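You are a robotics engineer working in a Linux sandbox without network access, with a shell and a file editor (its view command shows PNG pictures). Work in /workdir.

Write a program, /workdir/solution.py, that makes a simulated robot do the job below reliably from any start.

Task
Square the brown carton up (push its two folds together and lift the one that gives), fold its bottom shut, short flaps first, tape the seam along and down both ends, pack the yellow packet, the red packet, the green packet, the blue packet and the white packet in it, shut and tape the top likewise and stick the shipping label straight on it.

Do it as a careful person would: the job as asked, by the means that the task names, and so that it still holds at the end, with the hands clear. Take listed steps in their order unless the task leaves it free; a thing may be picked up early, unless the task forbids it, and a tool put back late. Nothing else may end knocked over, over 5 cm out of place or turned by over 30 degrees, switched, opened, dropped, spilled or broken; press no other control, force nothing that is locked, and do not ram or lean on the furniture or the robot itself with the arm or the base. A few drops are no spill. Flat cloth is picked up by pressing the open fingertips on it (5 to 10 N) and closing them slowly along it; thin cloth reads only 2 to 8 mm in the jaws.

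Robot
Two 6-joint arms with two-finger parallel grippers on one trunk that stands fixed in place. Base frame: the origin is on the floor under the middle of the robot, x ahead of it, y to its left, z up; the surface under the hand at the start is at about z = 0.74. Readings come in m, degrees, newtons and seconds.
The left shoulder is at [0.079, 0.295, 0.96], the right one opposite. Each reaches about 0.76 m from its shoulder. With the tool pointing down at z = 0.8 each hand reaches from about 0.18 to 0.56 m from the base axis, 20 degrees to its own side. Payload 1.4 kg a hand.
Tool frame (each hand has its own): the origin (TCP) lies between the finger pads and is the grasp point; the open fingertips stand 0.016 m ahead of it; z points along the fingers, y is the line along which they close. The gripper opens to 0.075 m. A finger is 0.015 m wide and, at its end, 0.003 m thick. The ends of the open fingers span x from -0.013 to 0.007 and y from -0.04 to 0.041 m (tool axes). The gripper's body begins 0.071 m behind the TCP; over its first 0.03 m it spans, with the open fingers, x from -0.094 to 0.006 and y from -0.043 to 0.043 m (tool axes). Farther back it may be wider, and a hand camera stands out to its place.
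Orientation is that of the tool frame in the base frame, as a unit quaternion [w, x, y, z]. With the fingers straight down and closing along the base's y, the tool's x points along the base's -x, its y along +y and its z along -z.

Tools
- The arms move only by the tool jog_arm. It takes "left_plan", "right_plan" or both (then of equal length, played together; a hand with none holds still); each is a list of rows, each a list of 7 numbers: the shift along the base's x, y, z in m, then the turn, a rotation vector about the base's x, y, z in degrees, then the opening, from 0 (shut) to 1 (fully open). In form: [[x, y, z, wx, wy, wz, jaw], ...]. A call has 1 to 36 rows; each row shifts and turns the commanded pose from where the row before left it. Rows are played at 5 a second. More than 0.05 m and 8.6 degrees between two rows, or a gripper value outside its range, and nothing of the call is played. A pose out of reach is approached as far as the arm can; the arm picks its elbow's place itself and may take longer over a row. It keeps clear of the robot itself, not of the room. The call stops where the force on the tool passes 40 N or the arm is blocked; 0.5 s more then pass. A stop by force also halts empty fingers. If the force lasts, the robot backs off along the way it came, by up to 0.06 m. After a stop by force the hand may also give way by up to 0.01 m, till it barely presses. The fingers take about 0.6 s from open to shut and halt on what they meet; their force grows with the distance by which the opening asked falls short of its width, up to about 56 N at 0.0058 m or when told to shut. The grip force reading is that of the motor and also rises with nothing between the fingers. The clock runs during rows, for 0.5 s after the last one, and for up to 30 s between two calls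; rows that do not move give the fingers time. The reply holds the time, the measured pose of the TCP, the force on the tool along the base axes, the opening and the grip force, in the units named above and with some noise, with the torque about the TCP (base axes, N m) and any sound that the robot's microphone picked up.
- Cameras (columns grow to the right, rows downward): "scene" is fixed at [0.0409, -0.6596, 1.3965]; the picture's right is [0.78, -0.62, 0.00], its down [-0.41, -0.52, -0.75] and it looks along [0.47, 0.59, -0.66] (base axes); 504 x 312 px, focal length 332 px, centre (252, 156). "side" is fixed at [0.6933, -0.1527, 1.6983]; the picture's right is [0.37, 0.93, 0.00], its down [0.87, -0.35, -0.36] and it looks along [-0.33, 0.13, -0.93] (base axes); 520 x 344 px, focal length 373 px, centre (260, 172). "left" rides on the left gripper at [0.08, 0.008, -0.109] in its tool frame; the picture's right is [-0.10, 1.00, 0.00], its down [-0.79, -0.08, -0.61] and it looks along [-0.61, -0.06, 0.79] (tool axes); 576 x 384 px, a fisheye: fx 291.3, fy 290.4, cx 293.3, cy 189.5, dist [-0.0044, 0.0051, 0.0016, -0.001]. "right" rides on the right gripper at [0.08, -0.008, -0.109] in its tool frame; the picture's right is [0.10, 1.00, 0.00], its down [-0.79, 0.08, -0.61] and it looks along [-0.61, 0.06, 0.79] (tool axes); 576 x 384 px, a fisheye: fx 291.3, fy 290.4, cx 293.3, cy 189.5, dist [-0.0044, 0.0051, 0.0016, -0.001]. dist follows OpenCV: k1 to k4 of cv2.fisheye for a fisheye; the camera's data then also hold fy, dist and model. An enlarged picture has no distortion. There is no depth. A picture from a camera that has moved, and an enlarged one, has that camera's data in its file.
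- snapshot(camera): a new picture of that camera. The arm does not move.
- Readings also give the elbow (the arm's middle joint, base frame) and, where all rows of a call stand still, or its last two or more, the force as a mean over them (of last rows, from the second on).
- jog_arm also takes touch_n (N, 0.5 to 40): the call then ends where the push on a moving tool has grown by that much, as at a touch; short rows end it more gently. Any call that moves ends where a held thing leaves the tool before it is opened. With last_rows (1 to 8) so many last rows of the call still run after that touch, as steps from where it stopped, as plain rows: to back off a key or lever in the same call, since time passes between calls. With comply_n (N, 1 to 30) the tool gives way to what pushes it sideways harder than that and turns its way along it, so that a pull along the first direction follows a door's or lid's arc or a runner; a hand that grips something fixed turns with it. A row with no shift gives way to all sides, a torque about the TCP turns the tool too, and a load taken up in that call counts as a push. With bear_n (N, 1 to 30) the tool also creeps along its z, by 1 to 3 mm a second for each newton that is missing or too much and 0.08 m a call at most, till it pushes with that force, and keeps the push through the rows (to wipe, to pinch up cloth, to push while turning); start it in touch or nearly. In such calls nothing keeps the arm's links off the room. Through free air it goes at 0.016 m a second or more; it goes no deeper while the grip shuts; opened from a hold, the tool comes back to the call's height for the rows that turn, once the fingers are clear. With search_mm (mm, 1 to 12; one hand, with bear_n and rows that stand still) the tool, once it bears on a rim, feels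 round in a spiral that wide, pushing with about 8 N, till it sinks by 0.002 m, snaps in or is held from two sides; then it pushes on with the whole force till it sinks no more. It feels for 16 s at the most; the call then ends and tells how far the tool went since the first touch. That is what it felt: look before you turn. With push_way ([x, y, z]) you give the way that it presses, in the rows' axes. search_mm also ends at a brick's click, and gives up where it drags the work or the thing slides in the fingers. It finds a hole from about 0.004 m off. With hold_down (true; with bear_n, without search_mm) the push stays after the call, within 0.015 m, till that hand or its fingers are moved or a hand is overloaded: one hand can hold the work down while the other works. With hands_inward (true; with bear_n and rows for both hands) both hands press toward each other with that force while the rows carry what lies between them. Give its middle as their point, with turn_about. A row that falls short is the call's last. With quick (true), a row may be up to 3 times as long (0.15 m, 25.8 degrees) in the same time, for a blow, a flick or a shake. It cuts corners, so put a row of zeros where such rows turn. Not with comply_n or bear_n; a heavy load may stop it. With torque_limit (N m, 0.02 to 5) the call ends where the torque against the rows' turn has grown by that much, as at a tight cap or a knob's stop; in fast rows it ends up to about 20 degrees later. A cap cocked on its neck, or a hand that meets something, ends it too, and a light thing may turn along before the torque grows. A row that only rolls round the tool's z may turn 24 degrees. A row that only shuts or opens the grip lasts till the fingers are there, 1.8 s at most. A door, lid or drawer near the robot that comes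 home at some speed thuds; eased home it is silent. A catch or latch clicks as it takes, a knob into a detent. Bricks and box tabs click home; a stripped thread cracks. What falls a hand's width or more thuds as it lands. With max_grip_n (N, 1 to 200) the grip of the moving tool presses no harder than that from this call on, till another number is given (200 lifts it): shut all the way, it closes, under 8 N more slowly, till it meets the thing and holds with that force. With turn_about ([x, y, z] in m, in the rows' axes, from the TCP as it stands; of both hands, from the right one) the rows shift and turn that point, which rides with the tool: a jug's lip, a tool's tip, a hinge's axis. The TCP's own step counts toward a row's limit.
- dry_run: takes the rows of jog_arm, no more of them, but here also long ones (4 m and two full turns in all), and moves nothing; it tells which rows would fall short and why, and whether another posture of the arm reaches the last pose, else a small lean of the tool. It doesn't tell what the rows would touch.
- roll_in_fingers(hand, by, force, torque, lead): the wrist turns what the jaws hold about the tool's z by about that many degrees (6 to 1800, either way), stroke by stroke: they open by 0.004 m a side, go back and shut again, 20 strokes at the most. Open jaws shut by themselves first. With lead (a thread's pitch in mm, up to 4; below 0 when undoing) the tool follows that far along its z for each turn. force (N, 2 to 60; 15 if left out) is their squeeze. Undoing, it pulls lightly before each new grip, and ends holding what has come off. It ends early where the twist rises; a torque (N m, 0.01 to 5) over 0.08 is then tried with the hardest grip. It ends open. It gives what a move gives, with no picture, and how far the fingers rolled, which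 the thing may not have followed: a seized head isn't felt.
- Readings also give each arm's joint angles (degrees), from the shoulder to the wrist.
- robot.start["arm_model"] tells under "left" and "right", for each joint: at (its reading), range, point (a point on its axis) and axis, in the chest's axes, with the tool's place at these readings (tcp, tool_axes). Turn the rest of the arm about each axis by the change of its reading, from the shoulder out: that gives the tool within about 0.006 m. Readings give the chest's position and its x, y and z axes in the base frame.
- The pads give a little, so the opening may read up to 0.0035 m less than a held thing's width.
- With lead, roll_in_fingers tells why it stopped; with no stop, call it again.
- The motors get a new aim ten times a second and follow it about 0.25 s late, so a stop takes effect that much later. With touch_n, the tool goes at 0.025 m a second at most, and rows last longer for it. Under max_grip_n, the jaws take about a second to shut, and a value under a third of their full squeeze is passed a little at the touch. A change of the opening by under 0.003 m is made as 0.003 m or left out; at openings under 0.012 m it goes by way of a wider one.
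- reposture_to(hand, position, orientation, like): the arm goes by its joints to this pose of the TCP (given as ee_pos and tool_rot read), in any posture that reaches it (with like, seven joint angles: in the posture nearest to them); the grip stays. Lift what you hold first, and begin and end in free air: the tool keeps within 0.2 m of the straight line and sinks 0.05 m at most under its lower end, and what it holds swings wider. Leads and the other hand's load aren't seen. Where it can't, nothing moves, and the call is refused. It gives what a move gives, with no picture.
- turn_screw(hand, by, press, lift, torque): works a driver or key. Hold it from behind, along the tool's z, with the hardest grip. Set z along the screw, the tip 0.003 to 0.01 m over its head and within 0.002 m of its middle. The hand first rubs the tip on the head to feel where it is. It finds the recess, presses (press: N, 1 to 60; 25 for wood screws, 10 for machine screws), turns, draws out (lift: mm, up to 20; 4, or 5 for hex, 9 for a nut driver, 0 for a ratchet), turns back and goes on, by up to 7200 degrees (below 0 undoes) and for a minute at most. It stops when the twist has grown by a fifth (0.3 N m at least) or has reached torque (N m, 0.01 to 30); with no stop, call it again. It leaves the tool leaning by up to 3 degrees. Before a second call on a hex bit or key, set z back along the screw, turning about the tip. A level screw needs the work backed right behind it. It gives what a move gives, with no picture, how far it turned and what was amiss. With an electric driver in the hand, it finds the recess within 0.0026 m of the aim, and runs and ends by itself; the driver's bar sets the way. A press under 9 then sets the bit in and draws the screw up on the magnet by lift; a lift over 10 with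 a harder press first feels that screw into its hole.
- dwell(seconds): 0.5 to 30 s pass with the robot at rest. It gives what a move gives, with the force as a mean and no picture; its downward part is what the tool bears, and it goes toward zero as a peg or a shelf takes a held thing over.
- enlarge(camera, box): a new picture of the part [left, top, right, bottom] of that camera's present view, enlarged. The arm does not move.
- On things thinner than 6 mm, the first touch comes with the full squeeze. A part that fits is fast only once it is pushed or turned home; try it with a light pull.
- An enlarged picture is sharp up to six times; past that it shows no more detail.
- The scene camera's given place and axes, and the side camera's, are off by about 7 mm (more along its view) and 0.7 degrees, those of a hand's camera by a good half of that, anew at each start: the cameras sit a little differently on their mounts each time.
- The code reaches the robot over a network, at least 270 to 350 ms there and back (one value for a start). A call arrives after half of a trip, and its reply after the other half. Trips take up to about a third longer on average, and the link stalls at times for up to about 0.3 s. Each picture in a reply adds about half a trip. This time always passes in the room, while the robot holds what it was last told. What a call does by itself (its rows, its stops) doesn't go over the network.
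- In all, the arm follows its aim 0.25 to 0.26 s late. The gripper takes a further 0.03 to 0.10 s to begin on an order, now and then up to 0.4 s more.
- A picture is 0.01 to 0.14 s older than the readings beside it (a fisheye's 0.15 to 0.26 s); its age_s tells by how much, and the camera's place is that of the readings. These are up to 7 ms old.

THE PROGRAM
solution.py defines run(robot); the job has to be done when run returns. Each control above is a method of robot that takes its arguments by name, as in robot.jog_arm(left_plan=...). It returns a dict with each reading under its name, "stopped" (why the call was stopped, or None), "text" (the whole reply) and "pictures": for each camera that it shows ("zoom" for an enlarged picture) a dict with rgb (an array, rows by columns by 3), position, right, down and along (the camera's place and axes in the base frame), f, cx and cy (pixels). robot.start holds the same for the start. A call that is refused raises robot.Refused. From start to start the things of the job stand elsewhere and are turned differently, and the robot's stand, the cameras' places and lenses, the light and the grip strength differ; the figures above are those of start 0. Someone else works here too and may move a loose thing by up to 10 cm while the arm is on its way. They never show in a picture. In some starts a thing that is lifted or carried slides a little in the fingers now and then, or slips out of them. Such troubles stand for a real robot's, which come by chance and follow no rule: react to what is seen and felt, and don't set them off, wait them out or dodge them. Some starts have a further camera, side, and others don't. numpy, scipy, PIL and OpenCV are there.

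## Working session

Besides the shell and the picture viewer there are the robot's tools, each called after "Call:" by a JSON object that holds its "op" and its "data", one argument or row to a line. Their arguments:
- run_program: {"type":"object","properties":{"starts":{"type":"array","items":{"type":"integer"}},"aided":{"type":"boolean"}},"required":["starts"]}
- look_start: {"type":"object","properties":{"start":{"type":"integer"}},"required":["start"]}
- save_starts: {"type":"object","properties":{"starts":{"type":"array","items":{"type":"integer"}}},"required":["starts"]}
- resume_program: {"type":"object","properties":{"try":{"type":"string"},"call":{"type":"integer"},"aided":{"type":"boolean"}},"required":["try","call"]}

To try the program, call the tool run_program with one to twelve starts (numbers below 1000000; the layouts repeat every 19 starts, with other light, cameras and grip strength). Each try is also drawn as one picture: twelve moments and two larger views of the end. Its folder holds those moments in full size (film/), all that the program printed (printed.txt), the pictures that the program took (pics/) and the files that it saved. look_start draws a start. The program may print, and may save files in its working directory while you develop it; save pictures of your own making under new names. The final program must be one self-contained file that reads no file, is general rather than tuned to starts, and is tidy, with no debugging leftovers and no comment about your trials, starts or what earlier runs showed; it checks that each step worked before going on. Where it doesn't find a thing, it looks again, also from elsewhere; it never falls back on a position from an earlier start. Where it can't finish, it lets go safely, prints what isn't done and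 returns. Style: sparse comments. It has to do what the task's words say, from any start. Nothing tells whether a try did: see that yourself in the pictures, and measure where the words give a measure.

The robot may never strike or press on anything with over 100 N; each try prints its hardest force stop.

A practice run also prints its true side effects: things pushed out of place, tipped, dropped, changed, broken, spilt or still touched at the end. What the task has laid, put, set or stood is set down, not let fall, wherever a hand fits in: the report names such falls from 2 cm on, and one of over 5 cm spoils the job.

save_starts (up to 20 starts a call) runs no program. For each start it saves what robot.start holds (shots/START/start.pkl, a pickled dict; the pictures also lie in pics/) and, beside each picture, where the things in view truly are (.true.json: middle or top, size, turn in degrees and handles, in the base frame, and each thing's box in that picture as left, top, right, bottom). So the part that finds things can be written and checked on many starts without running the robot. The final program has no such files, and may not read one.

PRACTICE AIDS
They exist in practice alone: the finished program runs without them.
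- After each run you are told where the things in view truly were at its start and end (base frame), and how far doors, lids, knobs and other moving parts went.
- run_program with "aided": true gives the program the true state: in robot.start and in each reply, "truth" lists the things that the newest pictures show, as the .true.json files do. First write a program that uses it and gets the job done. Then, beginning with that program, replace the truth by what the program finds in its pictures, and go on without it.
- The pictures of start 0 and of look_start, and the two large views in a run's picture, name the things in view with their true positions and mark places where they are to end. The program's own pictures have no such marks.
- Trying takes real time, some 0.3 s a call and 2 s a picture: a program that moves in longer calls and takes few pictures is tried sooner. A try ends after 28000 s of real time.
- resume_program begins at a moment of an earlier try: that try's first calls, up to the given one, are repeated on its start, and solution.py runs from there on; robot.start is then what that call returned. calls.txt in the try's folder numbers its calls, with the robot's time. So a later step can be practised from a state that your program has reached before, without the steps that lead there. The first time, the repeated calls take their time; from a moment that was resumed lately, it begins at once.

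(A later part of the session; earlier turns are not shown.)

```bash
cd /workdir; cat src/eyes.py src/shapes.py
```

```text
from rig import *

# ---------------------------------------------------------------- cameras

LOOKING_POSTURES = np.array([
    [-21, -33, 160, 18, 48, 64], [-17, 35, 89, 73, 41, 109], [40, 54, 42, 63, 86, 72], [66, -21, 159, 12, 152, -72],
    [68, 0, 145, -15, 139, -103], [56, 27, 93, 73, 121, -103], [24, 30, 66, 78, 69, -104],
    [-18, -28, 110, 69, 74, -91], [-25, 5, 85, 72, 90, 0]], float)
SPREADS = vec(0.6, 0.4, 0.4, 3, 2, 3, 0.0012, 0.002, 0.0007, 0.004, 0.004, 0.005, 0.007, 0.007, 0.007)
BASE_BIAS = vec(0.0025, 0, 0.001)
KNOWN_TOPS = ((0.012, 0.004), (0.034, 0.001), (0.075, 0.002))


class Picture:
    """An image with its camera; T is the camera's pose (x right, y down, z along)."""

    def __init__(self, name, data):
        self.name, self.rgb = name, np.ascontiguousarray(data['rgb'])
        self.h, self.w = self.rgb.shape[:2]
        U, _, V = np.linalg.svd(np.column_stack([data['right'], data['down'], data['along']]))
        self.T = pose(data['position'], U @ V)
        self.f = vec(data['f'], data.get('fy', data['f']))
        self.c = vec(data['cx'], data['cy']) - 0.5
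        self.k = np.array(data['dist']) if data.get('model') == 'fisheye' else None
        self.hidden = self.grey = self.state = self.colours = None

    def bend(self, th):
        t2 = th * th
        return th * (1 + t2 * (self.k[0] + t2 * (self.k[1] + t2 * (self.k[2] + t2 * self.k[3]))))

    def project(self, P):
        C = (P - self.T[:3, 3]) @ self.T[:3, :3]
        if self.k is None:
            return C[..., :2] / np.maximum(C[..., 2:], 1e-3) * self.f + self.c
        r = np.hypot(C[..., 0], C[..., 1]) + 1e-12
        th = np.minimum(np.arctan2(r, C[..., 2]), 1.9)
        return C[..., :2] * (self.bend(th) / r)[..., None] * self.f + self.c

    def bearings(self, uv):
        m = (uv - self.c) / self.f
        if self.k is None:
            return unit(np.concatenate([m, np.ones_like(m[..., :1])], -1))
        r = norm(m) + 1e-12
        th = r.copy()
        for _ in range(4):
            th += r - self.bend(th)
        return np.concatenate([m * (np.sin(th) / r)[..., None], np.cos(th)[..., None]], -1)

    def inside(self, uv, border=0):
        return ((uv >= border) & (uv <= (self.w - 1 - border, self.h - 1 - border))).all(-1)

    def sample(self, image, uv):
        return image[np.clip(np.rint(uv[..., 1]), 0, self.h - 1).astype(int),
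                     np.clip(np.rint(uv[..., 0]), 0, self.w - 1).astype(int)]

    def shows(self, P):
        uv = self.project(P)
        return self.inside(uv, 2) & ~self.sample(self.hidden, uv)

    def from_above(self, image, corner, shape, res):
        """The image laid on a level grid that starts at corner (rows along x), and where that shows the room."""
        coarse = (shape[0] // 4, shape[1] // 4)
        plane = corner + np.pad((grid(*map(np.arange, coarse)) * 4 + 1.5) * res, ((0, 0), (0, 1))).reshape(*coarse, 3)
        uv = cv2.resize(self.project(plane).astype(np.float32), shape[::-1])
        return cv2.remap(image, uv, None, cv2.INTER_LINEAR), cv2.remap(np.uint8(~self.hidden), uv, None, cv2.INTER_NEAREST)

    def hide(self, groups):
        """Marks the pixels behind the convex hull of each group of spheres."""
        mask = np.zeros((self.h, self.w), np.uint8)
        turns = np.linspace(0, 2 * np.pi, 12, endpoint=False)[:, None]
        for balls in groups:
            ray = balls[:, :3] - self.T[:3, 3]
            seen = ray @ self.T[:3, 2] > np.maximum(0.025, balls[:, 3])
            if seen.any():
                a = unit(np.cross(ray[seen], self.T[:3, 0]))[:, None]
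                b = np.cross(unit(ray[seen])[:, None], a)
                rim = balls[seen, None, :3] + (a * np.cos(turns) + b * np.sin(turns)) * balls[seen, None, 3:]
                uv = np.clip(self.project(rim).reshape(-1, 2), -5000, 5000)
                cv2.fillConvexPoly(mask, cv2.convexHull(uv.astype(np.int32)), 1)
        if self.k is not None:
            cv2.circle(mask, tuple(int(c) for c in self.c), int(self.f[0] * 1.08) + 100, 1, 200)
        self.hidden = mask > 0


class Eyes:
    """Takes pictures with the hand cameras and gives them the places from which they were truly taken."""

    def __init__(self, rig):
        self.rig = rig
        self.mount = {h: inv(rig.read(h)) @ Picture(h, rig.reply['pictures'][h]).T for h in HANDS}
        self.grey = {h: None for h in HANDS}
        self.bare = {h: Picture(h, rig.reply['pictures'][h]) for h in HANDS}
        for h, picture in self.bare.items():
            picture.state = {h: (rig.arm[h].zeroed, STROKE, NO_BALLS)}
            self.locate(picture)
            picture.T = pose()

    def take(self, h):
        rig = self.rig
        for _ in range(4):
            before = rig.read(h)
            picture = Picture(h, rig.call('snapshot', camera=h)['pictures'][h])
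            if angle(before, rig.read(h)) < 0.12 and norm((before - rig.read(h))[:3, 3]) < 0.0005:
                break
        picture.state = {k: (rig.arm[k].ik(rig.read(k))[0], rig.opening(k), rig.load[k].balls) for k in HANDS}
        self.locate(picture)
        return picture

    def locate(self, picture):
        groups, n = [], len(FINGER_BALLS)
        for h, (q, opening, load) in picture.state.items():
            arm, own = self.rig.arm[h], picture.name == h
            if own:
                picture.T = arm.fk(arm.true(q)) @ self.mount[h]
            B = arm.balls(arm.true(q), np.vstack([hand_balls(opening), load])) + (0, 0, 0, 0.003 if own else 0.008)
            hand = B[15 + 2 * n:]
            groups += [B[k:k + 2] for k in range(14)] + [B[15:15 + n], B[15 + n:15 + 2 * n], hand[:10], hand[9:11]]
            groups += [hand[k:k + 1] for k in range(15, len(hand))] + ([] if own else [hand[10:15]])
        picture.hide(groups)
        picture.grey = self.grey[picture.name]

    def calibrate(self, pictures):
        """Finds the joints' offsets, the cameras' mounts and the table's grey from views of the table."""
        drawn = dict(self.mount)
        x = self.adjust(pictures, drawn, np.zeros(30), tracks(pictures, TABLE + 0.022, 0.1, 0.003, 0.045))
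        self.adjust(pictures, drawn, x, [t for top, doubt in KNOWN_TOPS for t in tracks(pictures, TABLE + top, doubt, 0.00125, 0.01)])
        table = np.pad(grid(np.arange(0.3, 0.6, 0.01), np.arange(-0.55, 0.15, 0.01)), ((0, 0), (0, 1))) + Z * TABLE
        for h in HANDS:
            seen = np.vstack([p.sample(p.rgb, p.project(table))[p.shows(table)] for p in pictures if p.name == h]) + 4.0
            seen = seen[(seen.mean(1) > 70) & (seen.mean(1) < 205)]
            warmth = seen[:, 0] / seen[:, 2]
            self.grey[h] = np.median(seen[np.abs(warmth / np.percentile(warmth, 20) - 1) < 0.06], 0)
        for p in pictures:
            self.locate(p)

    def adjust(self, pictures, drawn, x, found):
        """Bundle adjustment over the offsets and the mounts (x, in units of their spread)."""
        arms = self.rig.arm
        view, point, bearing = map(np.array, zip(*[(k, n, b) for n, (_, _, seen) in enumerate(found) for k, b in seen]))
        start, doubt = np.array([t[0] for t in found]), np.array([t[1] for t in found])
        joints = [arms[p.name].true(p.state[p.name][0]) - arms[p.name].offset for p in pictures]

        def model(x):
            return {h: (v[:6], arms[h].cancelling(v[:6]) + v[6:9] + BASE_BIAS, drawn[h] @ pose(v[9:12], rotv(v[12:])))
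                    for h, v in zip(HANDS, x.reshape(2, -1) * SPREADS)}

        def cameras(x):
            M = model(x)
            return np.array([shifted(arms[p.name].fk(q + M[p.name][0]), M[p.name][1] - arms[p.name].shift) @ M[p.name][2]
                             for p, q in zip(pictures, joints)])

        points = start.copy()
        for turn in range(18):
            T = cameras(x)
            if turn % 6 == 0:
                moved = [cameras(x + 0.01 * e) for e in np.eye(len(x))]
                slope = np.stack([np.c_[(M - T)[:, :3, 3], logr(M[:, :3, :3] @ T[:, :3, :3].transpose(0, 2, 1))]
                                  for M in moved], -1) / 0.01
            d = points[point] - T[view, :3, 3]
            u, ray = unit(d), np.einsum('nij,nj->ni', T[view, :3, :3], bearing)
            miss, slack = (u - ray) * 300, max(1, 20 * 0.7 ** turn)
            weight = 0.7 / np.sqrt(1 + (norm(miss) / slack) ** 2)[:, None]
            Jp = (np.eye(3) - u[:, :, None] * u[:, None]) * (300 * weight / norm(d)[:, None])[..., None]
            Jr = np.cross(ray[:, None], -np.eye(3)) * 300 * weight[..., None]
            Jx, e = np.concatenate([-Jp, Jr], 2) @ slope[view], miss * weight
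            held = 10 + Z * (1 / (doubt ** 2 + ((points - start)[:, 2] / slack) ** 2))[:, None]
            V, W, g = held[:, None] * np.eye(3), np.zeros((len(points), 3, len(x))), (points - start) * held
            np.add.at(V, point, Jp.transpose(0, 2, 1) @ Jp)
            np.add.at(W, point, Jp.transpose(0, 2, 1) @ Jx)
            np.add.at(g, point, np.einsum('nij,ni->nj', Jp, e))
            V, J = np.linalg.inv(V), Jx.reshape(-1, len(x))
            VW = V @ W
            H = J.T @ J - W.reshape(-1, len(x)).T @ VW.reshape(-1, len(x)) + 9 * np.eye(len(x))
            dx = -np.linalg.solve(H, J.T @ e.ravel() - np.einsum('nik,ni->k', VW, g) + 9 * x)
            x = x + dx
            points -= np.einsum('nij,nj->ni', V, g) + VW @ dx
        for h, (offset, shift, self.mount[h]) in model(x).items():
            self.rig.correct(h, offset, shift)
        for p in pictures:
            self.locate(p)
        self.agreeing = np.bincount(view, norm(miss) < 2, len(pictures))
        self.dbg = view, point, norm(miss), points, start
        return x


def tracks(pictures, z, doubt, res, reach):
    """Patches at height z that show in several pictures, as (place, doubt of its height, [(picture, bearing)])."""
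    corner, shape = vec(0.1, -0.72, z), (4 * int(0.18 / res), 4 * int(0.28 / res))
    half, search = 11, round(reach / res)
    flats, usable = zip(*[p.from_above(p.rgb, corner, shape, res) for p in pictures])
    flats = [cv2.GaussianBlur(f, (0, 0), 0.8) for f in flats]
    usable = np.array([cv2.erode(m, np.ones((2 * half + 1,) * 2), borderValue=0) for m in usable])
    cells = corner + np.pad(grid(np.arange(0, shape[0], 4), np.arange(0, shape[1], 4)) * res, ((0, 0), (0, 1)))
    sharp = np.array([cv2.resize(np.float32((p.T[2, 3] - z) / norm(cells - p.T[:3, 3]) ** 2).reshape(shape[0] // 4, -1),
                                 shape[::-1]) for p in pictures]) * usable
    best, found = sharp.argmax(0), []
    for k, flat in enumerate(flats):
        strength = cv2.cornerMinEigenVal(flat[..., 2], 9) * ((best == k) & (sharp[k] > 1.5))
        peaks = np.argwhere((strength == cv2.dilate(strength, np.ones((11, 11)))) & (strength > 4e-5))
        for r, c in peaks[np.argsort(-strength[tuple(peaks.T)])][:60]:
            patch, place, seen = flat[r - half:r + half + 1, c - half:c + half + 1], corner + vec(r, c, 0) * res, []
            if min(r, c, shape[0] - 1 - r, shape[1] - 1 - c) < half + search:
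                continue
            for j in np.flatnonzero(sharp[:, r, c] > 0.9):
                n = half + search
                fit = cv2.matchTemplate(flats[j][r - n:r + n + 1, c - n:c + n + 1], patch, cv2.TM_CCOEFF_NORMED)
                a, b = np.unravel_index(fit.argmax(), fit.shape)
                if fit[a, b] > 0.8 and 0 < min(a, b) and max(a, b) < 2 * search and usable[j, r + a - search, c + b - search]:
                    fine = [(v[0] - v[2]) / (2 * (v[0] + v[2]) - 4 * v[1] - 1e-9) for v in (fit[a - 1:a + 2, b], fit[a, b - 1:b + 2])]
                    at = place + vec(a - search + fine[0], b - search + fine[1], 0) * res
                    seen.append((j, unit((at - pictures[j].T[:3, 3]) @ pictures[j].T[:3, :3])))
            if len(seen) >= max(3, 0.45 * np.sum(sharp[:, r, c] > 0.9)):
                found.append((place, doubt, seen))
    return found
from eyes import *

# ---------------------------------------------------------------- shapes

COLOURS = ('yellow', 'red', 'green', 'blue', 'white')
PACKET = vec(0.095, 0.05, 0.034)
HALF_LONG, HALF_SHORT, HALF_HIGH, SHUT, FLAP = 0.1238, 0.088, 0.0505, 0.053, 0.085
FLAT_SHEAR = 87
LABEL, FEEDER = vec(0.076, 0.114), vec(0.12, 0.118, 0.075)
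ROLL, ROLLER = vec(0.035, 0.009, 0), vec(0.139, -0.05, 0)
GUN_BOXES = (((0.035, 0.009, 0), (0.106, 0.106, 0.058)), ((-0.087, -0.017, -0.003), (0.134, 0.024, 0.052)),
             ((0.118, -0.036, 0), (0.07, 0.055, 0.058)))


def rectangle(x0, x1, y0, y1, z):
    return np.array([(x0, y0, z), (x1, y0, z), (x1, y1, z), (x0, y1, z)])


def circle(middle, radius, n=16):
    return np.array([middle + radius * level(360 * k / n) for k in range(n)])


def traced(corners, n):
    """A polygon with n points to each edge, so that it bends with the fisheye."""
    s = (np.arange(n) / n)[:, None]
    return (corners[:, None] * (1 - s) + np.roll(corners, -1, 0)[:, None] * s).reshape(-1, 3)


def prism(top, height, n=3):
    low = top - Z * height
    sides = [np.array([top[k - 1], top[k], low[k], low[k - 1]]) for k in range(len(top))]
    return [traced(p, n) for p in [top] + sides]


def block(size, middle=np.zeros(3), n=3):
    x, y, z = np.asarray(size) / 2
    return prism(rectangle(-x, x, -y, y, z) + middle, 2 * z, n)


def moved(shape, T):
    return [(kind, [apply(T, p) for p in polygons]) for kind, polygons in shape]


def packet_shape(colour, size=None):
    """Layers of (what shows there, polygons); without a size the packet lies print up."""
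    body = block(PACKET if size is None else size)
    layers = [(colour + ' top', body[:1])] + ([] if colour == 'white' else [(colour + ' side', body)])
    if size is None:
        stripe = traced(rectangle(-0.0475, 0.0475, -0.025, -0.014, 0.017), 3)
        layers += [('red' if colour in ('yellow', 'white') else 'white', [stripe]),
                   ('disc', [circle(vec(-0.03, 0.006, 0.017), 0.013)])]
    return layers


@dataclass(frozen=True)
class Carton:
    """Lying, its upper end faces the robot. The angles are those of the upper end's flaps."""
    x: float
    y: float
    yaw: float
    shear: float = 0
    standing: bool = False
    floored: bool = False
    near: float = 0
    far: float = 0
    ends: float = 0

    @property
    def deep(self):
        return SHUT if self.floored else HALF_HIGH + FLAP

    def at(self, z):
        return placed(self.x, self.y, z, self.yaw)

    def rim(self):
        return self.at(TABLE + self.deep + SHUT)

    def frame(self):
        if self.standing:
            return self.at(TABLE + self.deep)
        return self.at(TABLE + 0.004 + (HALF_SHORT - 0.004) * cos(self.shear)) @ pose(R=rot(X, 90))

    def plates(self):
        less = 0.0046 * abs(sin(self.shear))
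        end, side = (HALF_LONG - less) * X, (HALF_SHORT - less) * vec(sin(self.shear), cos(self.shear), 0)
        corners = [-end - side, end - side, end + side, side - end]
        plates = []
        for k, upper in enumerate((self.near, self.ends, self.far, self.ends)):
            a, b = corners[k], corners[(k + 1) % 4]
            along = unit(b - a)
            inward = vec(-along[1], along[0], 0)
            plates.append(np.array([a, b, b, a]) + np.outer((1, 1, -1, -1), Z * HALF_HIGH))
            for up, bent in ((1, upper), (-1, 90 * self.floored)):
                foot = np.array([a + along * 0.004, b - along * 0.004]) + Z * up * HALF_HIGH
                plates.append(np.vstack([foot, foot[::-1] + FLAP * (Z * up * cos(bent) + inward * sin(bent))]))
        return apply(self.frame(), np.vstack(plates)).reshape(-1, 4, 3)

    def shape(self):
        return moved(FLAT_SHAPE, self.at(TABLE)) if self.shear > 80 else [('card', [traced(p, 6) for p in self.plates()])]

    def boxes(self):
        return [Box(pose(p.mean(0), tool(p[3] - p[0], p[1] - p[0])), (norm(p[1] - p[0]), 0.004, norm(p[3] - p[0])))
                for p in self.plates()]


FLAT_SHAPE = [('card', prism(rectangle(-0.2025, 0.2025, -0.134, 0.134, 0.012), 0.012, 8))]
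GUN_SHAPE = [('red', [circle(ROLL + Z * 0.027, 0.037)] + block((0.13, 0.02, 0.034), vec(-0.089, -0.017, 0))),
             ('roll', prism(circle(ROLL + Z * 0.024, 0.053), 0.048, 1))]
LABEL_SHAPE = [('paper', [traced(rectangle(-0.038, 0.038, -0.057, 0.057, 0), 4)]),
               ('feeder', [traced(rectangle(-0.056, 0.056, -0.022, 0.079, 0), 4)])]
LEAFLET_SHAPE = [('white', [rectangle(0, 0.035, -0.2, 0.2, 0)])]
```

```bash
cd /workdir; cat src/sight.py src/room.py
```

```text
from shapes import *

# ---------------------------------------------------------------- finding things

TINTS = {'card': (57, 15, 0.28, 1.5), 'red': (3, 24, 0.5, 3), 'yellow': (80, 10, 0.55, 3), 'green': (135, 35, 0.32, 3),
         'blue': (-138, 35, 0.3, 3), 'disc': (61, 9, 0.42, 0.88), 'tape': (64, 12, 0.68, 3)}


def ramp(value, middle, width):
    return np.clip((value - middle) / width + 0.5, 0, 1)


class Colours:
    """How well each pixel of a picture goes with each kind of surface, from 0 to 1."""

    def __init__(self, picture):
        rgb = (picture.rgb + np.float32(4)) / np.float32(picture.grey)
        a, b = np.log(rgb[..., 0] / rgb[..., 1]), np.log(rgb[..., 1] / rgb[..., 2])
        self.hue, self.strength, self.light = np.degrees(np.arctan2(b, a)), np.hypot(a, b), rgb.mean(-1)
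        plain = np.float32((self.strength < 0.09) & (self.light > 0.45) & (self.light < 1.25) & ~picture.hidden)
        wide = [cv2.blur(cv2.blur(m, (41, 41)), (41, 41)) for m in (plain * self.light, plain)]
        self.above_table = self.light * (wide[1] + 0.02) / (wide[0] + 0.02)

    def share(self, kind):
        if kind in TINTS:
            hue, span, least, most = TINTS[kind]
            return (ramp(-np.abs(wrap(self.hue - hue)), -span, 6) * ramp(self.strength, least, 0.12)
                    * ramp(-self.strength, -most, 0.1) * ramp(self.light, 0.16, 0.06))
        if kind == 'table':
            return ramp(-self.strength, -0.13, 0.06) * ramp(self.light, 0.45, 0.1) * ramp(-self.light, -1.35, 0.15)
        if kind == 'white':
            return ramp(self.above_table, 1.2, 0.12) * ramp(-self.strength, -0.4, 0.15)
        if kind == 'paper':
            return cv2.morphologyEx(self.share('white'), cv2.MORPH_CLOSE, np.ones((5, 5)))
        if kind == 'feeder':
            dark = ramp(-self.light, -0.8, 0.2) * ramp(-self.strength, -0.3, 0.1)
            return cv2.morphologyEx(np.maximum(dark, self.share('white')), cv2.MORPH_CLOSE, np.ones((5, 5)))
        if kind == 'roll':
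            return np.minimum(self.share('tape') + self.share('red'), 1)
        colour, face = kind.split()
        parts = [colour, 'disc', 'red' if colour in ('yellow', 'white') else 'white']
        own = np.minimum(sum(map(self.share, parts)), 1)
        return cv2.morphologyEx(own, cv2.MORPH_CLOSE, np.ones((3, 3) if face == 'top' else (7, 7)))


def evidence(picture, kind):
    if picture.colours is None:
        picture.colours = Colours(picture)
    return np.float32(2 * picture.colours.share(kind) - 1) * ~picture.hidden


def paint(mask, picture, polygons, corner=0):
    uv = np.clip(picture.project(np.vstack(polygons)) - corner, -3000, 3000)
    for part in np.split(np.rint(uv * 16).astype(np.int32), np.cumsum([len(p) for p in polygons[:-1]], dtype=int)):
        cv2.fillPoly(mask, [part], 1, shift=4)
    return mask


class Window:
    """The part of a picture round a shape; polygons that are given as unknown speak neither for nor against it."""

    def __init__(self, picture, shape, reach, unknown):
        points = np.vstack([p for _, polygons in shape for p in polygons])
        uv, border = picture.project(points), 12 + 300 * reach / norm(points - picture.T[:3, 3]).min()
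        self.picture = picture
        self.lo = np.clip(uv.min(0) - border, 0, (picture.w - 1, picture.h - 1)).astype(int)
        hi = np.clip(uv.max(0) + border, self.lo + 1, (picture.w, picture.h)).astype(int)
        part = np.s_[self.lo[1]:hi[1], self.lo[0]:hi[0]]
        self.known = np.float32(~picture.hidden[part])
        if unknown:
            self.known *= 1 - paint(np.zeros_like(self.known), picture, unknown, self.lo)
        self.maps = [evidence(picture, kind)[part] * self.known for kind, _ in shape]

    def masks(self, shape):
        return [paint(np.zeros_like(self.known), self.picture, polygons, self.lo) for _, polygons in shape]

    def score(self, shape):
        return sum(np.vdot(mask, m) for mask, m in zip(self.masks(shape), self.maps))

    def tally(self, shape):
        """For each layer: evidence and pixels along the inside of its outline, and along the outside."""
        out = []
        for mask, m in zip(self.masks(shape), self.maps):
            outside = cv2.dilate(mask, np.ones((13, 13))) - cv2.dilate(mask, np.ones((3, 3)))
            inside = cv2.erode(mask, np.ones((3, 3))) - cv2.erode(mask, np.ones((13, 13)))
            out.append([np.vdot(zone, values) for zone in (inside, outside) for values in (m, self.known)])
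        return np.array(out)


def fit(pictures, shape_at, start, steps, unknown=()):
    """The numbers near start for which shape_at(numbers) fits the pictures best, and how well (-1 to 1)."""
    start, steps = np.array(start, float), np.array(steps, float)
    windows = [Window(p, shape_at(start), 3 * steps[0], unknown) for p in pictures]
    x = np.zeros(len(start))

    def cost(x):
        shape = shape_at(start + x * steps)
        return 3 * x @ x - sum(w.score(shape) for w in windows)

    for size in (1, -0.3):
        simplex = x + size * np.vstack([0 * x, np.eye(len(x))])
        x = minimize(cost, x, method='Nelder-Mead',
                     options=dict(initial_simplex=simplex, xatol=0.03, fatol=1e9, maxfev=50 * len(x))).x
    tally = sum(w.tally(shape_at(start + x * steps)) for w in windows)
    inside, outside = tally[:, 0] / (tally[:, 1] + 30), tally[:, 2] / (tally[:, 3] + 30)
    return start + x * steps, float(np.mean(inside - outside) / 2)


SEARCH_CORNER, SEARCH_SHAPE, SEARCH_RES = vec(0.06, -0.82, 0), (220, 332), 0.004


def fused(pictures, kind, z):
    """The evidence of all pictures, laid on the level at height z."""
    total, count = np.zeros(SEARCH_SHAPE, np.float32), np.full(SEARCH_SHAPE, 0.3, np.float32)
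    for p in pictures:
        flat, seen = p.from_above(evidence(p, kind), SEARCH_CORNER + Z * z, SEARCH_SHAPE, SEARCH_RES)
        cells = SEARCH_CORNER[:2] + np.moveaxis(np.indices(SEARCH_SHAPE), 0, -1) * SEARCH_RES
        weight = seen * np.clip(2 - 0.8 * norm(cells - p.T[:2, 3]) / max(p.T[2, 3] - z, 0.01), 0, 1)
        total += flat * weight
        count += weight
    return total / count


def search(pictures, shape, z, yaws, count, allowed):
    """The likeliest (x, y, yaw) of a shape whose origin is at height z, anywhere on the table."""
    half = int(max(norm(np.vstack(polygons)[:, :2]).max() for _, polygons in shape) / SEARCH_RES) + 5
    maps, scores = [fused(pictures, kind, z + polygons[0][:, 2].mean()) for kind, polygons in shape], []
    for yaw in yaws:
        scores.append(0)
        for (_, polygons), m in zip(moved(shape, placed(0, 0, 0, yaw)), maps):
            mask = np.zeros((2 * half + 1,) * 2, np.float32)
            for p in polygons:
                cv2.fillPoly(mask, [np.rint((p[:, 1::-1] / SEARCH_RES + half) * 16).astype(np.int32)], 1, shift=4)
            ring = cv2.dilate(mask, np.ones((7, 7))) - mask
            scores[-1] += cv2.filter2D(m, -1, mask / mask.sum() - 0.5 * ring / ring.sum(), borderType=cv2.BORDER_CONSTANT)
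    cells = SEARCH_CORNER[:2, None, None] + np.indices(SEARCH_SHAPE) * SEARCH_RES
    scores, found = np.where(allowed(*cells), scores, -9), []
    for _ in range(count):
        k, r, c = np.unravel_index(scores.argmax(), scores.shape)
        found.append(vec(*SEARCH_CORNER[:2] + vec(r, c) * SEARCH_RES, yaws[k]))
        scores[:, max(r - 10, 0):r + 10, max(c - 10, 0):c + 10] = -9
    return found


def best_views(pictures, shape, count):
    points = np.vstack([polygons[0] for _, polygons in shape])
    worth = [np.mean(p.shows(points) * (p.T[2, 3] - points[:, 2]) / norm(points - p.T[:3, 3]) ** 2) for p in pictures]
    return [pictures[k] for k in np.argsort(worth)[::-1][:count] if worth[k] > 0.2 * max(worth)]
from sight import *

# ---------------------------------------------------------------- the room

UNEXPLORED = [Box(pose((0.65, 0, TABLE)), (1, 2, 0.2)), Box(pose((0.8, 0, 0.9)), (0.44, 2, 0.6))]
RESTING = (PACKET, PACKET[[0, 2, 1]], PACKET[[1, 2, 0]])
FEEDER_IN_LABEL = pose((0, 0.026, -0.0375))
GOOD = 0.5


def step_in(profile, first, last):
    """The index from first to last at which a profile rises most."""
    return max(range(max(first, 3), min(last, len(profile) - 3)), key=lambda k: sum(profile[k:k + 3]) - sum(profile[k - 3:k]))


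def outline(box):
    return [apply(box.T, p) for p in block(2 * box.half + 0.01)]


class Room:
    """What stands where, as far as it has been seen."""

    def __init__(self, rig):
        self.rig, self.eyes = rig, Eyes(rig)
        self.rng = np.random.default_rng(1)
        self.where, self.size, self.carton = {}, {colour: PACKET for colour in COLOURS}, None
        self.guesses = []
        self.edge = self.right_edge = self.wood = None
        rig.things['unexplored'] = UNEXPLORED

    def parts(self, name, T):
        if name == 'gun':
            return [Box(T @ pose(middle), size) for middle, size in GUN_BOXES]
        if name == 'label':
            return [Box(T @ FEEDER_IN_LABEL, FEEDER), Box(T, (*LABEL, 0.002))]
        return [Box(T, self.size[name])]

    def put(self, name, T):
        self.where[name], self.rig.things[name] = T, self.parts(name, T)

    def put_carton(self, carton):
        self.carton, self.rig.things['carton'] = carton, carton.boxes()

    def tour(self, spread=0):
        """Pictures of the whole table by both hands."""
        pictures = []
        for h in HANDS:
            self.rig.park(OTHER[h])
            for q in LOOKING_POSTURES + self.rng.uniform(-spread, spread, LOOKING_POSTURES.shape):
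                self.rig.travel(h, q, STROKE, hold=2)
                pictures.append(self.eyes.take(h))
        return pictures

    def viewpoint(self, h, points, earlier=(), ignore=(), rise=(40, 88)):
        """A posture from which the camera has a free view of the points, unlike the earlier ones."""
        rig, arm, n, between = self.rig, self.rig.arm[h], 3000, self.rng.uniform
        middle = points.mean(0)
        radius = norm(points - middle).max()
        turn, up, tilt, roll = np.radians([between(0, 360, n), between(*rise, n), between(10, 26, n), between(0, 360, n)])
        way = np.stack([np.cos(turn) * np.cos(up), np.sin(turn) * np.cos(up), np.sin(up)], -1)
        sight = np.stack([-np.sin(tilt), between(-0.25, 0.25, n), np.cos(tilt)], -1)
        R = tool(-way, np.stack([np.cos(roll), np.sin(roll), 0 * roll], -1)) @ np.swapaxes(tool(sight, X), 1, 2)
        eye = middle + way * (between(0.2, 0.33, (n, 1)) + 0.7 * radius)
        q, margin = arm.ik(pose(eye - R @ self.eyes.mount[h][:3, 3], R))
        keep = (margin > 6) & (np.abs(q[:, 4] - 90) < 65)
        q, eye, way, R = q[keep], eye[keep], way[keep], R[keep] @ self.eyes.mount[h][:3, :3]
        seen = self.eyes.bare[h].shows((points - eye[:, None]) @ R)
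        cost = norm((q - rig.joints(h)) * (1.5, 1.5, 1, 0.7, 0.7, 0.5)) / 500 + 0.5 * norm(eye - middle)
        for picture in earlier:
            cost += 2 * np.maximum(way @ unit(picture.T[:3, 3] - middle) - 0.7, 0)
        best = np.argsort(cost - seen.mean(1))[:150]
        best = best[rig.clearance(h, q[best], jaw=STROKE) > 0.025][:40]
        require(len(best), f'the {h} hand finds no place to look from')
        rays = points[:, None] + (eye[best, None, None] - points[:, None]) * np.linspace(0.05, 0.95, 16)[:, None]
        rays = np.pad(rays, ((0, 0),) * 3 + ((0, 1),), constant_values=0.008)
        other = rig.arm[OTHER[h]].balls(rig.joints(OTHER[h]))
        clear = (gap(rays, other) > 0) & (box_gap(rays, rig.boxes(('unexplored', *ignore))) > 0)
        return q[best[np.argmin(cost[best] - (seen[best] & clear).mean(1))]]

    def look(self, hands, points, **how):
        pictures = []
        for h in hands:
            self.rig.travel(h, self.viewpoint(h, points, pictures, **how), STROKE, hold=1)
            pictures.append(self.eyes.take(h))
        return pictures

    def clutter(self, but=()):
        """Polygons that may look like card."""
        boxes = [box for name, boxes in self.rig.things.items() if name not in ('carton', 'unexplored', *but) for box in boxes]
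        return [traced(rectangle(0.1, 1.2, self.wood - 0.005, 1, TABLE), 10)] + [p for box in boxes for p in outline(box)]

    def survey(self, pictures):
        table, card = (fused(pictures, kind, TABLE) for kind in ('table', 'card'))
        row, column = (lambda x: round((x - SEARCH_CORNER[0]) / SEARCH_RES)), (lambda y: round((y - SEARCH_CORNER[1]) / SEARCH_RES))
        top = np.maximum(table, card)
        near = step_in(top[:, column(-0.5):column(0.3)].mean(1), row(0.1), row(0.36))
        right = step_in(top[near + 3:near + 70].mean(0), 0, column(-0.45))
        wood = step_in((card - table)[near + 3:near + 110].mean(0), column(0.1), column(0.5))
        self.edge = SEARCH_CORNER[0] + near * SEARCH_RES
        self.right_edge, self.wood = SEARCH_CORNER[1] + vec(right, wood) * SEARCH_RES
        x, y, yaw = search(pictures, LEAFLET_SHAPE, TABLE, range(-15, 16, 3), 1,
                           lambda x, y: (abs(x - self.edge - 0.45) < 0.12) & (y < self.wood - 0.2))[0]
        self.rig.things['leaflet'] = [Box(placed(x, y, TABLE, yaw) @ pose((0.1, 0, 0.15), rot(Y, 12)), (0.12, 0.44, 0.33))]
        for name in ('gun', 'label', 'green', 'blue', 'red', 'yellow', 'white'):
            if not self.pick_out(name, pictures):
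                self.hunt(name)
        x, y, yaw = search(pictures, FLAT_SHAPE, TABLE, range(-175, 0, 5), 1, lambda x, y: y < self.wood - 0.15)[0]
        self.put_carton(Carton(x, y, yaw, shear=FLAT_SHEAR))
        self.fit_carton(best_views(pictures, self.carton.shape(), 5), [self.carton])
        del self.rig.things['unexplored']

    def forms(self, name, tumbled):
        """(shape, height of its origin, size) for the ways in which a thing may lie."""
        if name in COLOURS:
            return ([(packet_shape(name, size), TABLE + size[2] / 2, size) for size in RESTING] if tumbled
                    else [(packet_shape(name), TABLE + PACKET[2] / 2, PACKET)])
        return [(GUN_SHAPE, TABLE + 0.029, None) if name == 'gun' else (LABEL_SHAPE, TABLE + FEEDER[2], None)]

    def pick_out(self, name, pictures, near=None, tumbled=False):
        """Finds a thing in pictures, anywhere or where it was; True if it is there."""
        others = [T[:2, 3] for other, T in self.where.items() if other != name and other in self.rig.things]
        yaws = range(-140, -39, 10) if name == 'label' else range(0, 360, 10)

        def vacant(x, y):
            return np.all([x > self.edge] + [np.hypot(x - a, y - b) > 0.045 for a, b in others], 0)

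        results = []
        for shape, z, size in self.forms(name, tumbled):
            def shape_at(v):
                return moved(shape, placed(v[0], v[1], z, v[2]))

            starts = (search(pictures, shape, z, yaws, 3, vacant) if near is None
                      else [vec(*near[:2, 3], heading(near[:, 0]))])
            for start in starts:
                views = best_views(pictures, shape_at(start), 4)
                if views:
                    v, quality = fit(views, shape_at, start, (0.006, 0.006, 4))
                    results.append((quality, placed(v[0], v[1], z, v[2]), size))
                    if quality > 0.7:
                        break
        quality, T, size = max(results, key=lambda r: r[0], default=(0, None, None))
        if quality < GOOD:
            return False
        self.size[name] = size
        self.put(name, T)
        return True

    def again(self, name, pictures):
        """Finds a thing that has been seen before."""
        return any(self.pick_out(name, pictures, near, tumbled) for tumbled in (False, True)[:1 + (name in COLOURS)]
                   for near in (self.where[name], None))

    def hunt(self, name):
        """Looks for a thing round its last place and then all over the table."""
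        places = [vec(self.edge + x, y, TABLE) for y in (0.2, -0.05, -0.4) for x in (0.1, 0.32)]
        if name in self.where:
            places = [self.where[name][:3, 3]] + sorted(places, key=lambda p: norm(p - self.where[name][:3, 3]))
        self.rig.things.pop(name, None)
        for place in places:
            h = 'left' if place[1] > -0.1 else 'right'
            self.rig.park(OTHER[h])
            pictures = self.look([h, h], circle(place, 0.12, 8))
            if any(self.pick_out(name, pictures, None, tumbled) for tumbled in (False, True)[:1 + (name in COLOURS)]):
                return
        raise Trouble(f'the {name} is nowhere to be seen')

    def fit_carton(self, pictures, guesses, free=(), reach=0.0):
        """Fits the best of the guesses, tried within reach of where they stand; True if that matches."""
        names, clutter = ('x', 'y', 'yaw', *free), self.clutter()
        windows = [Window(p, guesses[0].shape(), reach + 0.1, clutter) for p in pictures]
        span = np.arange(-reach, reach + 0.001, 0.03)
        guesses = [replace(c, x=c.x + dx, y=c.y + dy) for c in guesses for dx, dy in grid(span, span)]
        guess = max(guesses, key=lambda c: sum(w.score(shape) for shape in [c.shape()] for w in windows))

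        def carton_at(v):
            return replace(guess, **dict(zip(names, map(float, v))))

        v, self.quality = fit(pictures, lambda v: carton_at(v).shape(), [getattr(guess, name) for name in names],
                              (0.012, 0.012, 4) + (8,) * len(free), clutter)
        if self.quality > GOOD:
            self.put_carton(carton_at(v))
        return self.quality > GOOD

    def see_carton(self, hands=HANDS, guesses=None, free=()):
        guesses, pictures = guesses or [self.carton], []
        for reach in (0, 0.12):
            pictures += self.look(hands, guesses[0].plates()[[0, 1, 3, 4, 6, 7, 9, 10], 2:].reshape(-1, 3), ignore=['carton'])
            if self.fit_carton(pictures, guesses, free, reach):
                return self.carton
        raise Trouble('the carton is not as expected')
```

```bash
cd /workdir; cat src/carton.py
```

```text
from room import *

# ---------------------------------------------------------------- working the carton
# In the carton's frame x runs along the seam to the right, y away from the robot.

def first_that_fits(options, ease, enough, what):
    """The first option with enough ease, else the easiest one."""
    tried = []
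    for option in options:
        tried.append((ease(option), option))
        if tried[-1][0] >= enough:
            return option
    best, option = max(tried, key=lambda t: t[0], default=(-1, None))
    require(best > 1, f'there is no room to {what}')
    return option


def leaning(tilt, lean=0, camera=-Y):
    """Fingers down, tilted toward +x and leaned toward +y."""
    return rot(X, lean) @ tool(-Z + X * tan(tilt), camera)


class Squaring:
    """Fingertip poses at the two folds; s runs from the left fold toward the right one."""

    def __init__(self, carton, across, lean):
        self.frame = carton.at(TABLE) @ pose((-0.1205 - 0.0855 * sin(carton.shear), across, 0))
        self.lean, self.opened = lean, 90 - carton.shear

    def pose(self, s, z, tilt, lean):
        return self.frame @ tip(vec(s, 0, z), rot(Y, -tilt) @ leaning(0, lean))

    def left(self, s, z, tilt):
        return self.pose(s, z, tilt, self.lean * min(1, (80 - tilt) / 60))

    def right(self, s, z, tilt=0):
        return self.pose(s, z, -tilt, self.lean)

    def polar(self, start, radius, up, tilt):
        return self.right(start + radius * cos(up) + 0.006 * sin(up), radius * sin(up), tilt)

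    def arc(self, up, out=0.0):
        return self.right(0.325 + 0.17 * cos(up) + out, 0.17 * sin(up) - 0.02)

    def stages(self, h):
        """Paths, each with the length of its rows."""
        left, right, polar, arc = self.left, self.right, self.polar, self.arc
        fold, high = 0.24 + 0.17 * cos(self.opened), max(0.17 * sin(self.opened) - 0.02, 0)
        stop = left(0.012, -0.006, 20)
        stages = [([(left(-0.015, 0.07, 20), right(fold + 0.014, high + 0.07, 15))], 0.03),
                  ([(left(-0.015, 0.001, 20), right(fold + 0.014, high, 15))] * 2, 0.015)]
        if self.opened < 12:
            stages += [([(left(0.012, 0, 20), right(0.392, -0.002, 15)), (stop, right(0.392, -0.002, 15))], 0.006),
                       ([(stop, polar(0, 0.392, up, 15 - 0.4 * up)) for up in range(2, 27, 2)], 0.03)]
        else:
            stages += [([(left(0.012, 0, 20), right(fold - 0.008, high, 10)), (stop, right(fold - 0.008, high, 10))], 0.006)]
        if self.opened < 60:
            stages += [([(stop, polar(0, 0.32, 26, 4)), (left(0.004, 0.02, 20), polar(0, 0.32, 28, 4))], 0.004)]
        else:
            stages += [([(left(0.004, 0.02, 20), right(fold - 0.008, high, 4))], 0.006)]
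        stages += [([(left(0.085, 0.018, 50), arc(max(self.opened, 80)))], 0.008),
                   ([(left(0.085, 0.022, np.interp(up, (70, 130), (55, 66))), arc(up))
                     for up in np.linspace(max(self.opened, 80), 140, 7)], 0.01),
                   ([(left(0.085, 0.022, 66), arc(100, 0.01)), (left(0.085, 0.022, 62), arc(60, 0.03))], 0.012),
                   ([(left(0.04, 0.06, 50), shifted(arc(60, 0.04), Z * 0.04))], 0.02)]
        return [([pair[HANDS.index(h)] for pair in pairs], step) for pairs, step in stages]

    def path(self, h):
        return [T for poses, _ in self.stages(h) for T in poses]


def raising(carton, spot):
    """The left hand's way in to the upper flap of the lying carton, and from there till it stands on the spot."""
    start, end = apply(carton.at(TABLE), Y * carton.deep), apply(spot.at(TABLE), -Y * HALF_SHORT)
    hinge = vec(0, -carton.deep - HALF_HIGH, 0.175)
    hold = hinge + (-0.045, -0.068, 0)
    pinch = pose(hold, tool(level(30), level(120)))

    def tipped(up):
        k = up / 90
        return placed(*(start + k * (end - start)), carton.yaw + k * k * (spot.yaw - carton.yaw)) @ pose(R=rot(X, -up))

    entry = tipped(0) @ about(hold, X, -12) @ pinch
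    lift = [tipped(up) @ about(hinge, X, up / 6 - 15) @ pinch for up in range(0, 91, 5)]
    return [backed(entry, 0.09), entry], lift


def clasp(carton, h, style, out=0.0, up=0.0):
    """A hand at an end wall: the left with shut fingers, the right with two points."""
    frame = carton.at(TABLE + up + (carton.deep + 0.004 if carton.standing else 0.08))
    if h == 'left':
        return frame @ tip(-X * (0.124 + out), leaning(35 - style[0], style[1]))
    R = leaning(style[0] - 8, style[1] / 2, -X)
    return frame @ pose(X * (0.121 + out) - R @ vec(0.006, 0, 0.016), R)


def flipping(carton, h):
    """Presses of one pad on an end wall: the way in, the lift and swing over the far flap, and the way out."""
    s, frame = SIDE[h], carton.at(0)

    def pad(point, lean, out=0.0, force=0.0):
        R, spot = leaning(-30 * s, lean), point + s * X * (HALF_LONG + out)
        T = pose(spot - 0.014 * R[:, 2] - 0.0375 * s * np.sign(R[0, 1]) * R[:, 1], R)
        return Press(frame @ T, frame[:3, :3] @ vec(-s, 0, 0.1) * force, apply(frame, spot))

    low, high = vec(0, -0.074, TABLE + 0.144), vec(0, -0.074, TABLE + 0.23)
    swing = [vec(0, -0.074 + 0.217 * sin(a), TABLE + 0.002 + 0.217 * cos(a)) for a in np.linspace(5, 42, 9)]
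    return ([pad(low + (0, -0.02, 0.05), 45, 0.035), pad(low, 45, 0.02), pad(low, 45, 0.004)],
            [pad(low + k * (high - low), 45 - 20 * k, 0, 5) for k in np.linspace(0, 1, 11)] + [pad(p, 25, 0, 5) for p in swing],
            [pad(swing[-1], 25, 0.004), pad(swing[-1] + Z * 0.005, 25, 0.025), pad(swing[-1] + Z * 0.06, 25, 0.035)])


def between(a, b, s):
    return replace(a, x=a.x + s * (b.x - a.x), y=a.y + s * (b.y - a.y), yaw=a.yaw + s * (b.yaw - a.yaw))


def apart(a, b):
    return math.hypot(a.x - b.x, a.y - b.y) + 0.002 * abs(a.yaw - b.yaw)


class CartonWork:
    def __init__(self, rig, room):
        self.rig, self.room = rig, room

    def squaring(self, h, ignore=()):
        """The way of squaring that suits this hand."""
        ways = [Squaring(self.room.carton, across, lean) for lean in (0, 8, 15, 22, 30) for across in (0.03, 0.005, -0.02)]
        return first_that_fits(ways, lambda way: self.rig.ease(h, way.path(h), 0, ('carton', *ignore)), 7, 'square the carton')

    def square(self):
        rig, room = self.rig, self.room
        for _ in range(4):
            front = room.carton.at(0) @ pose(-X * 0.0855 * sin(room.carton.shear))
            guesses = [replace(room.carton, shear=shear, **dict(zip('xy', apply(front, X * 0.0855 * sin(shear)))))
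                       for shear in (room.carton.shear, FLAT_SHEAR, 70, 45, 20, 0)]
            carton = room.see_carton(HANDS, guesses, ['shear'])
            if abs(carton.shear) < 12:
                return
            left, right = (self.squaring(h).stages(h) for h in HANDS)
            rig.travel_both((left[0][0][0], right[0][0][0]), (0, 0))
            for (ours, step), (theirs, _) in zip(left[1:], right[1:]):
                rig.move_both(list(zip(ours, theirs)), step=step, turn=3)
            x, y, _ = apply(carton.at(0), X * (0.105 - 0.0855 * sin(carton.shear)))
            room.put_carton(replace(carton, x=x, y=y, shear=0))
        raise Trouble('the carton does not stay square')

    def has_room(self, carton):
        points = np.vstack(carton.shape()[0][1])
        return (carton.x > self.room.edge + 0.075
                and min(box.distance(points).min() for box in self.rig.boxes(['carton'])) > 0.012)

    def clasping(self, h, course):
        styles = [(tilt, lean) for lean in (0, 12, 24) for tilt in (0, 8, 16, 24)]
        return first_that_fits(styles, lambda style: self.rig.ease(
            h, [clasp(course[0], h, style, 0.034, 0.05)] + [clasp(c, h, style) for c in course], STROKE * (h == 'right'), ['carton']),
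            6, 'slide the carton')

    def slide(self, target):
        rig, carton = self.rig, self.room.carton
        course = [between(carton, target, s) for s in np.linspace(0, 1, 12)]
        style = {h: self.clasping(h, course) for h in HANDS}

        def both(c, *more):
            return [clasp(c, h, style[h], *more) for h in HANDS]

        rig.travel_both(both(carton, 0.034, 0.05), (0, STROKE))
        rig.move_both([both(carton, 0.029), both(carton, 0.014)])
        rig.move_both([both(carton)], step=0.008)
        self.room.put_carton(target)
        rig.move_both([both(c) for c in course], step=0.015, hold=1)
        rig.move_both([both(target, 0.029), both(target, 0.034, 0.04)], step=0.02)

    def place_for(self, ease, wish, yaws, what):
        """Slides the carton, if need be, to where ease(carton) is ample; as near to the wish as can be."""
        for turn in range(3):
            carton = self.room.carton
            if ease(carton) > 5 - 1.5 * turn:
                return carton
            places = [replace(carton, x=x, y=y, yaw=yaw) for x, y, yaw in
                      grid(np.arange(0.33, 0.5, 0.015), np.arange(-0.28, -0.09, 0.02), yaws)]
            places.sort(key=lambda c: apart(c, wish))
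            self.slide(first_that_fits(places[:250], lambda c: ease(c) if self.has_room(c) else -1, 11, what))
            self.room.see_carton()
        require(ease(self.room.carton) > 1, f'the carton is in no place to {what}')
        return self.room.carton

    def stand_up(self, spot):
        rig, room = self.rig, self.room

        def ease(carton):
            entry, lift = raising(carton, spot)
            return rig.ease('left', entry + lift[::3], 0.04, ['carton'])

        for _ in range(4):
            if room.carton.standing:
                return
            carton = self.place_for(ease, room.carton, range(-100, -49, 10), 'stand it up')
            entry, lift = raising(carton, spot)
            rig.park('right')
            rig.travel('left', entry[0], 0.042)
            rig.move('left', entry[1], step=0.015)
            guesses = [replace(carton, x=spot.x, y=spot.y, yaw=spot.yaw, standing=True, shear=0)]
            guesses += [between(carton, spot, s) for s in (0, 0.5, 1)]
            room.guesses = guesses
            if rig.grip('left', 0, 25, hold=6) > 0.0012:
                rig.move('left', lift, step=0.015, hold=1)
                room.put_carton(guesses[0])
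            rig.grip('left', 0.034, hold=4)
            T = rig.tool('left')
            rig.move('left', rig.arm['left'].nearest(shifted(backed(T, 0.04), Z * 0.05 * room.carton.standing)), step=0.012)
            room.see_carton(HANDS, guesses)
        raise Trouble('the carton does not stand')

    def flip(self, spot):
        """Lays the carton over, away from the robot, so that its open end faces the robot."""
        rig, room = self.rig, self.room

        def laid(carton):
            x, y, _ = apply(carton.at(0), Y * 0.08)
            return Carton(x, y, carton.yaw, floored=True)

        def ease(carton):
            if abs(carton.yaw + 78) > 16 or not self.has_room(laid(carton)):
                return -1
            return min(rig.ease(h, sum(flipping(carton, h), [])[::2], STROKE, ['carton']) for h in HANDS)

        for _ in range(4):
            if room.carton.floored:
                return
            carton = self.place_for(ease, replace(spot, yaw=-75), (-70, -75, -80), 'turn it over')
            way_in, swing, way_out = (list(zip(*part)) for part in zip(*(flipping(carton, h) for h in HANDS)))
            rig.travel_both([press.T for press in way_in[0]], (STROKE, STROKE))
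            rig.move_both(way_in[1:], step=0.012)
            rig.move_both(swing[:1], step=0.006, turn=3, hold=1)
            room.guesses = [laid(carton), carton]
            rig.move_both(swing[1:], step=0.012, turn=4, hold=1)
            rig.move_both(way_out, step=0.012)
            room.put_carton(laid(carton))
            room.see_carton(HANDS, room.guesses)
        raise Trouble('the carton does not turn over')

    def finger(self, h, a, w, z, tilt, lean, camera=-X):
        T = self.room.carton.rim() @ tip(vec(a, w, z - 0.002), leaning(tilt, lean, camera))
        return self.rig.arm[h].nearest(T, keep=7)

    def corner(self, side, up, back=0.0, off=0.0):
        """The left hand at the left corner of the near (-1) or far (1) flap."""
        hinge = vec(0, side * 0.0865, -0.002)
        return backed(self.room.carton.rim() @ about(hinge, X, side * up) @ pose(hinge + (-0.097, side * off, 0.062), leaning(62, 0, -X)), back)

    def fold_ends(self):
        rig, most = self.rig, 106 if self.room.carton.floored else 120

        def both(a, z, tilt):
            return [self.finger(h, SIDE[h] * a, -0.025, z, -SIDE[h] * tilt, 15 * (h == 'right'), -Y) for h in HANDS]

        rig.travel_both(both(0.165, 0.07, 25), (0, 0))
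        rig.move_both([both(0.143, 0.063, 30)] + [both(0.126 - 0.06 * sin(up), 0.06 * cos(up), 30 - up / 8)
                                                    for up in np.linspace(0, most, 9)], step=0.01)
        rig.move_both([both(0.075, 0.03, 20), both(0.09, 0.11, 25)], step=0.02)
        self.room.put_carton(replace(self.room.carton, ends=0.54 * most))

    def pinch_corner(self, side, up=0):
        rig = self.rig
        rig.move('left', [self.corner(side, up, 0.02), self.corner(side, up)], step=0.015)
        require(rig.grip('left', 0, 15, hold=5) > 0.0012, 'the fingers missed the flap')

    def fold_near(self):
        """The right hand keeps the short flaps down while the left folds the near flap, then takes that over."""
        rig = self.rig

        def holder(a, w, z, tilt=35, lean=25):
            return self.finger('right', a, w, z, -tilt, lean)

        rig.travel_both((self.corner(-1, 0, 0.07), holder(0.03, 0, 0.12, 25, 30)), (0.042, 0))
        rig.move('right', [holder(-0.06, 0.03, 0.11, 30, 30), holder(-0.06, 0.035, 0.04), holder(-0.06, 0.035, -0.012)], step=0.015)
        self.pinch_corner(-1)
        rig.move('left', [self.corner(-1, up) for up in (15, 30, 45)], turn=5)
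        rig.move_both([(self.corner(-1, 55), holder(-0.055, 0.045, 0.01)), (self.corner(-1, 65), holder(-0.04, 0.045, 0.05)),
                       (self.corner(-1, 73), holder(0.06, 0, 0.1, 25, 30))])
        rig.move('right', [holder(0.075, -0.035, 0.06, 15, 20), holder(0.075, -0.035, 0.026, 15, 20)])
        rig.move('left', [self.corner(-1, 73, 0, 0.002), self.corner(-1, 70, 0, 0.006), self.corner(-1, 66, 0, 0.008)], 0.038, hold=2)
        rig.move('left', self.corner(-1, 66, 0.07, 0.008))
        rig.move('right', holder(0.075, -0.04, -0.006, 15, 20), step=0.01)
        self.room.put_carton(replace(self.room.carton, near=90, ends=90))

    def fold_far(self):
        rig = self.rig
        rig.travel('left', self.corner(1, 0, 0.07), 0.042)
        self.pinch_corner(1)
        rig.move('left', [self.corner(1, up) for up in (10, 20, 40, 60, 80, 60, 42)], turn=5)
        rig.grip('left', 0.042)
        rig.move('left', self.corner(1, 42, 0.07))
        self.room.put_carton(replace(self.room.carton, far=42))

    def hold_flaps(self):
        """The left hand's open fingers keep both long flaps shut."""
        rig = self.rig
        rig.travel('left', self.finger('left', -0.085, 0.012, 0.085, 28, 0), STROKE)
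        rig.move('left', [self.finger('left', -0.085, w, z, 28, 0) for w, z in ((0.01, 0.04), (0, -0.006))], step=0.012)
        self.room.put_carton(replace(self.room.carton, near=90, far=90))

    def shut_flaps(self):
        rig, room = self.rig, self.room
        self.fold_ends()
        room.see_carton(HANDS, free=['ends'])
        self.fold_near()
        room.see_carton(['left'])
        self.fold_far()
        self.hold_flaps()
        rig.move('right', [self.finger('right', 0.1, -0.03, 0.06, -15, 20), self.finger('right', 0.18, 0, 0.09, 0, 25)])
        room.see_carton(['right'] * 2)
```

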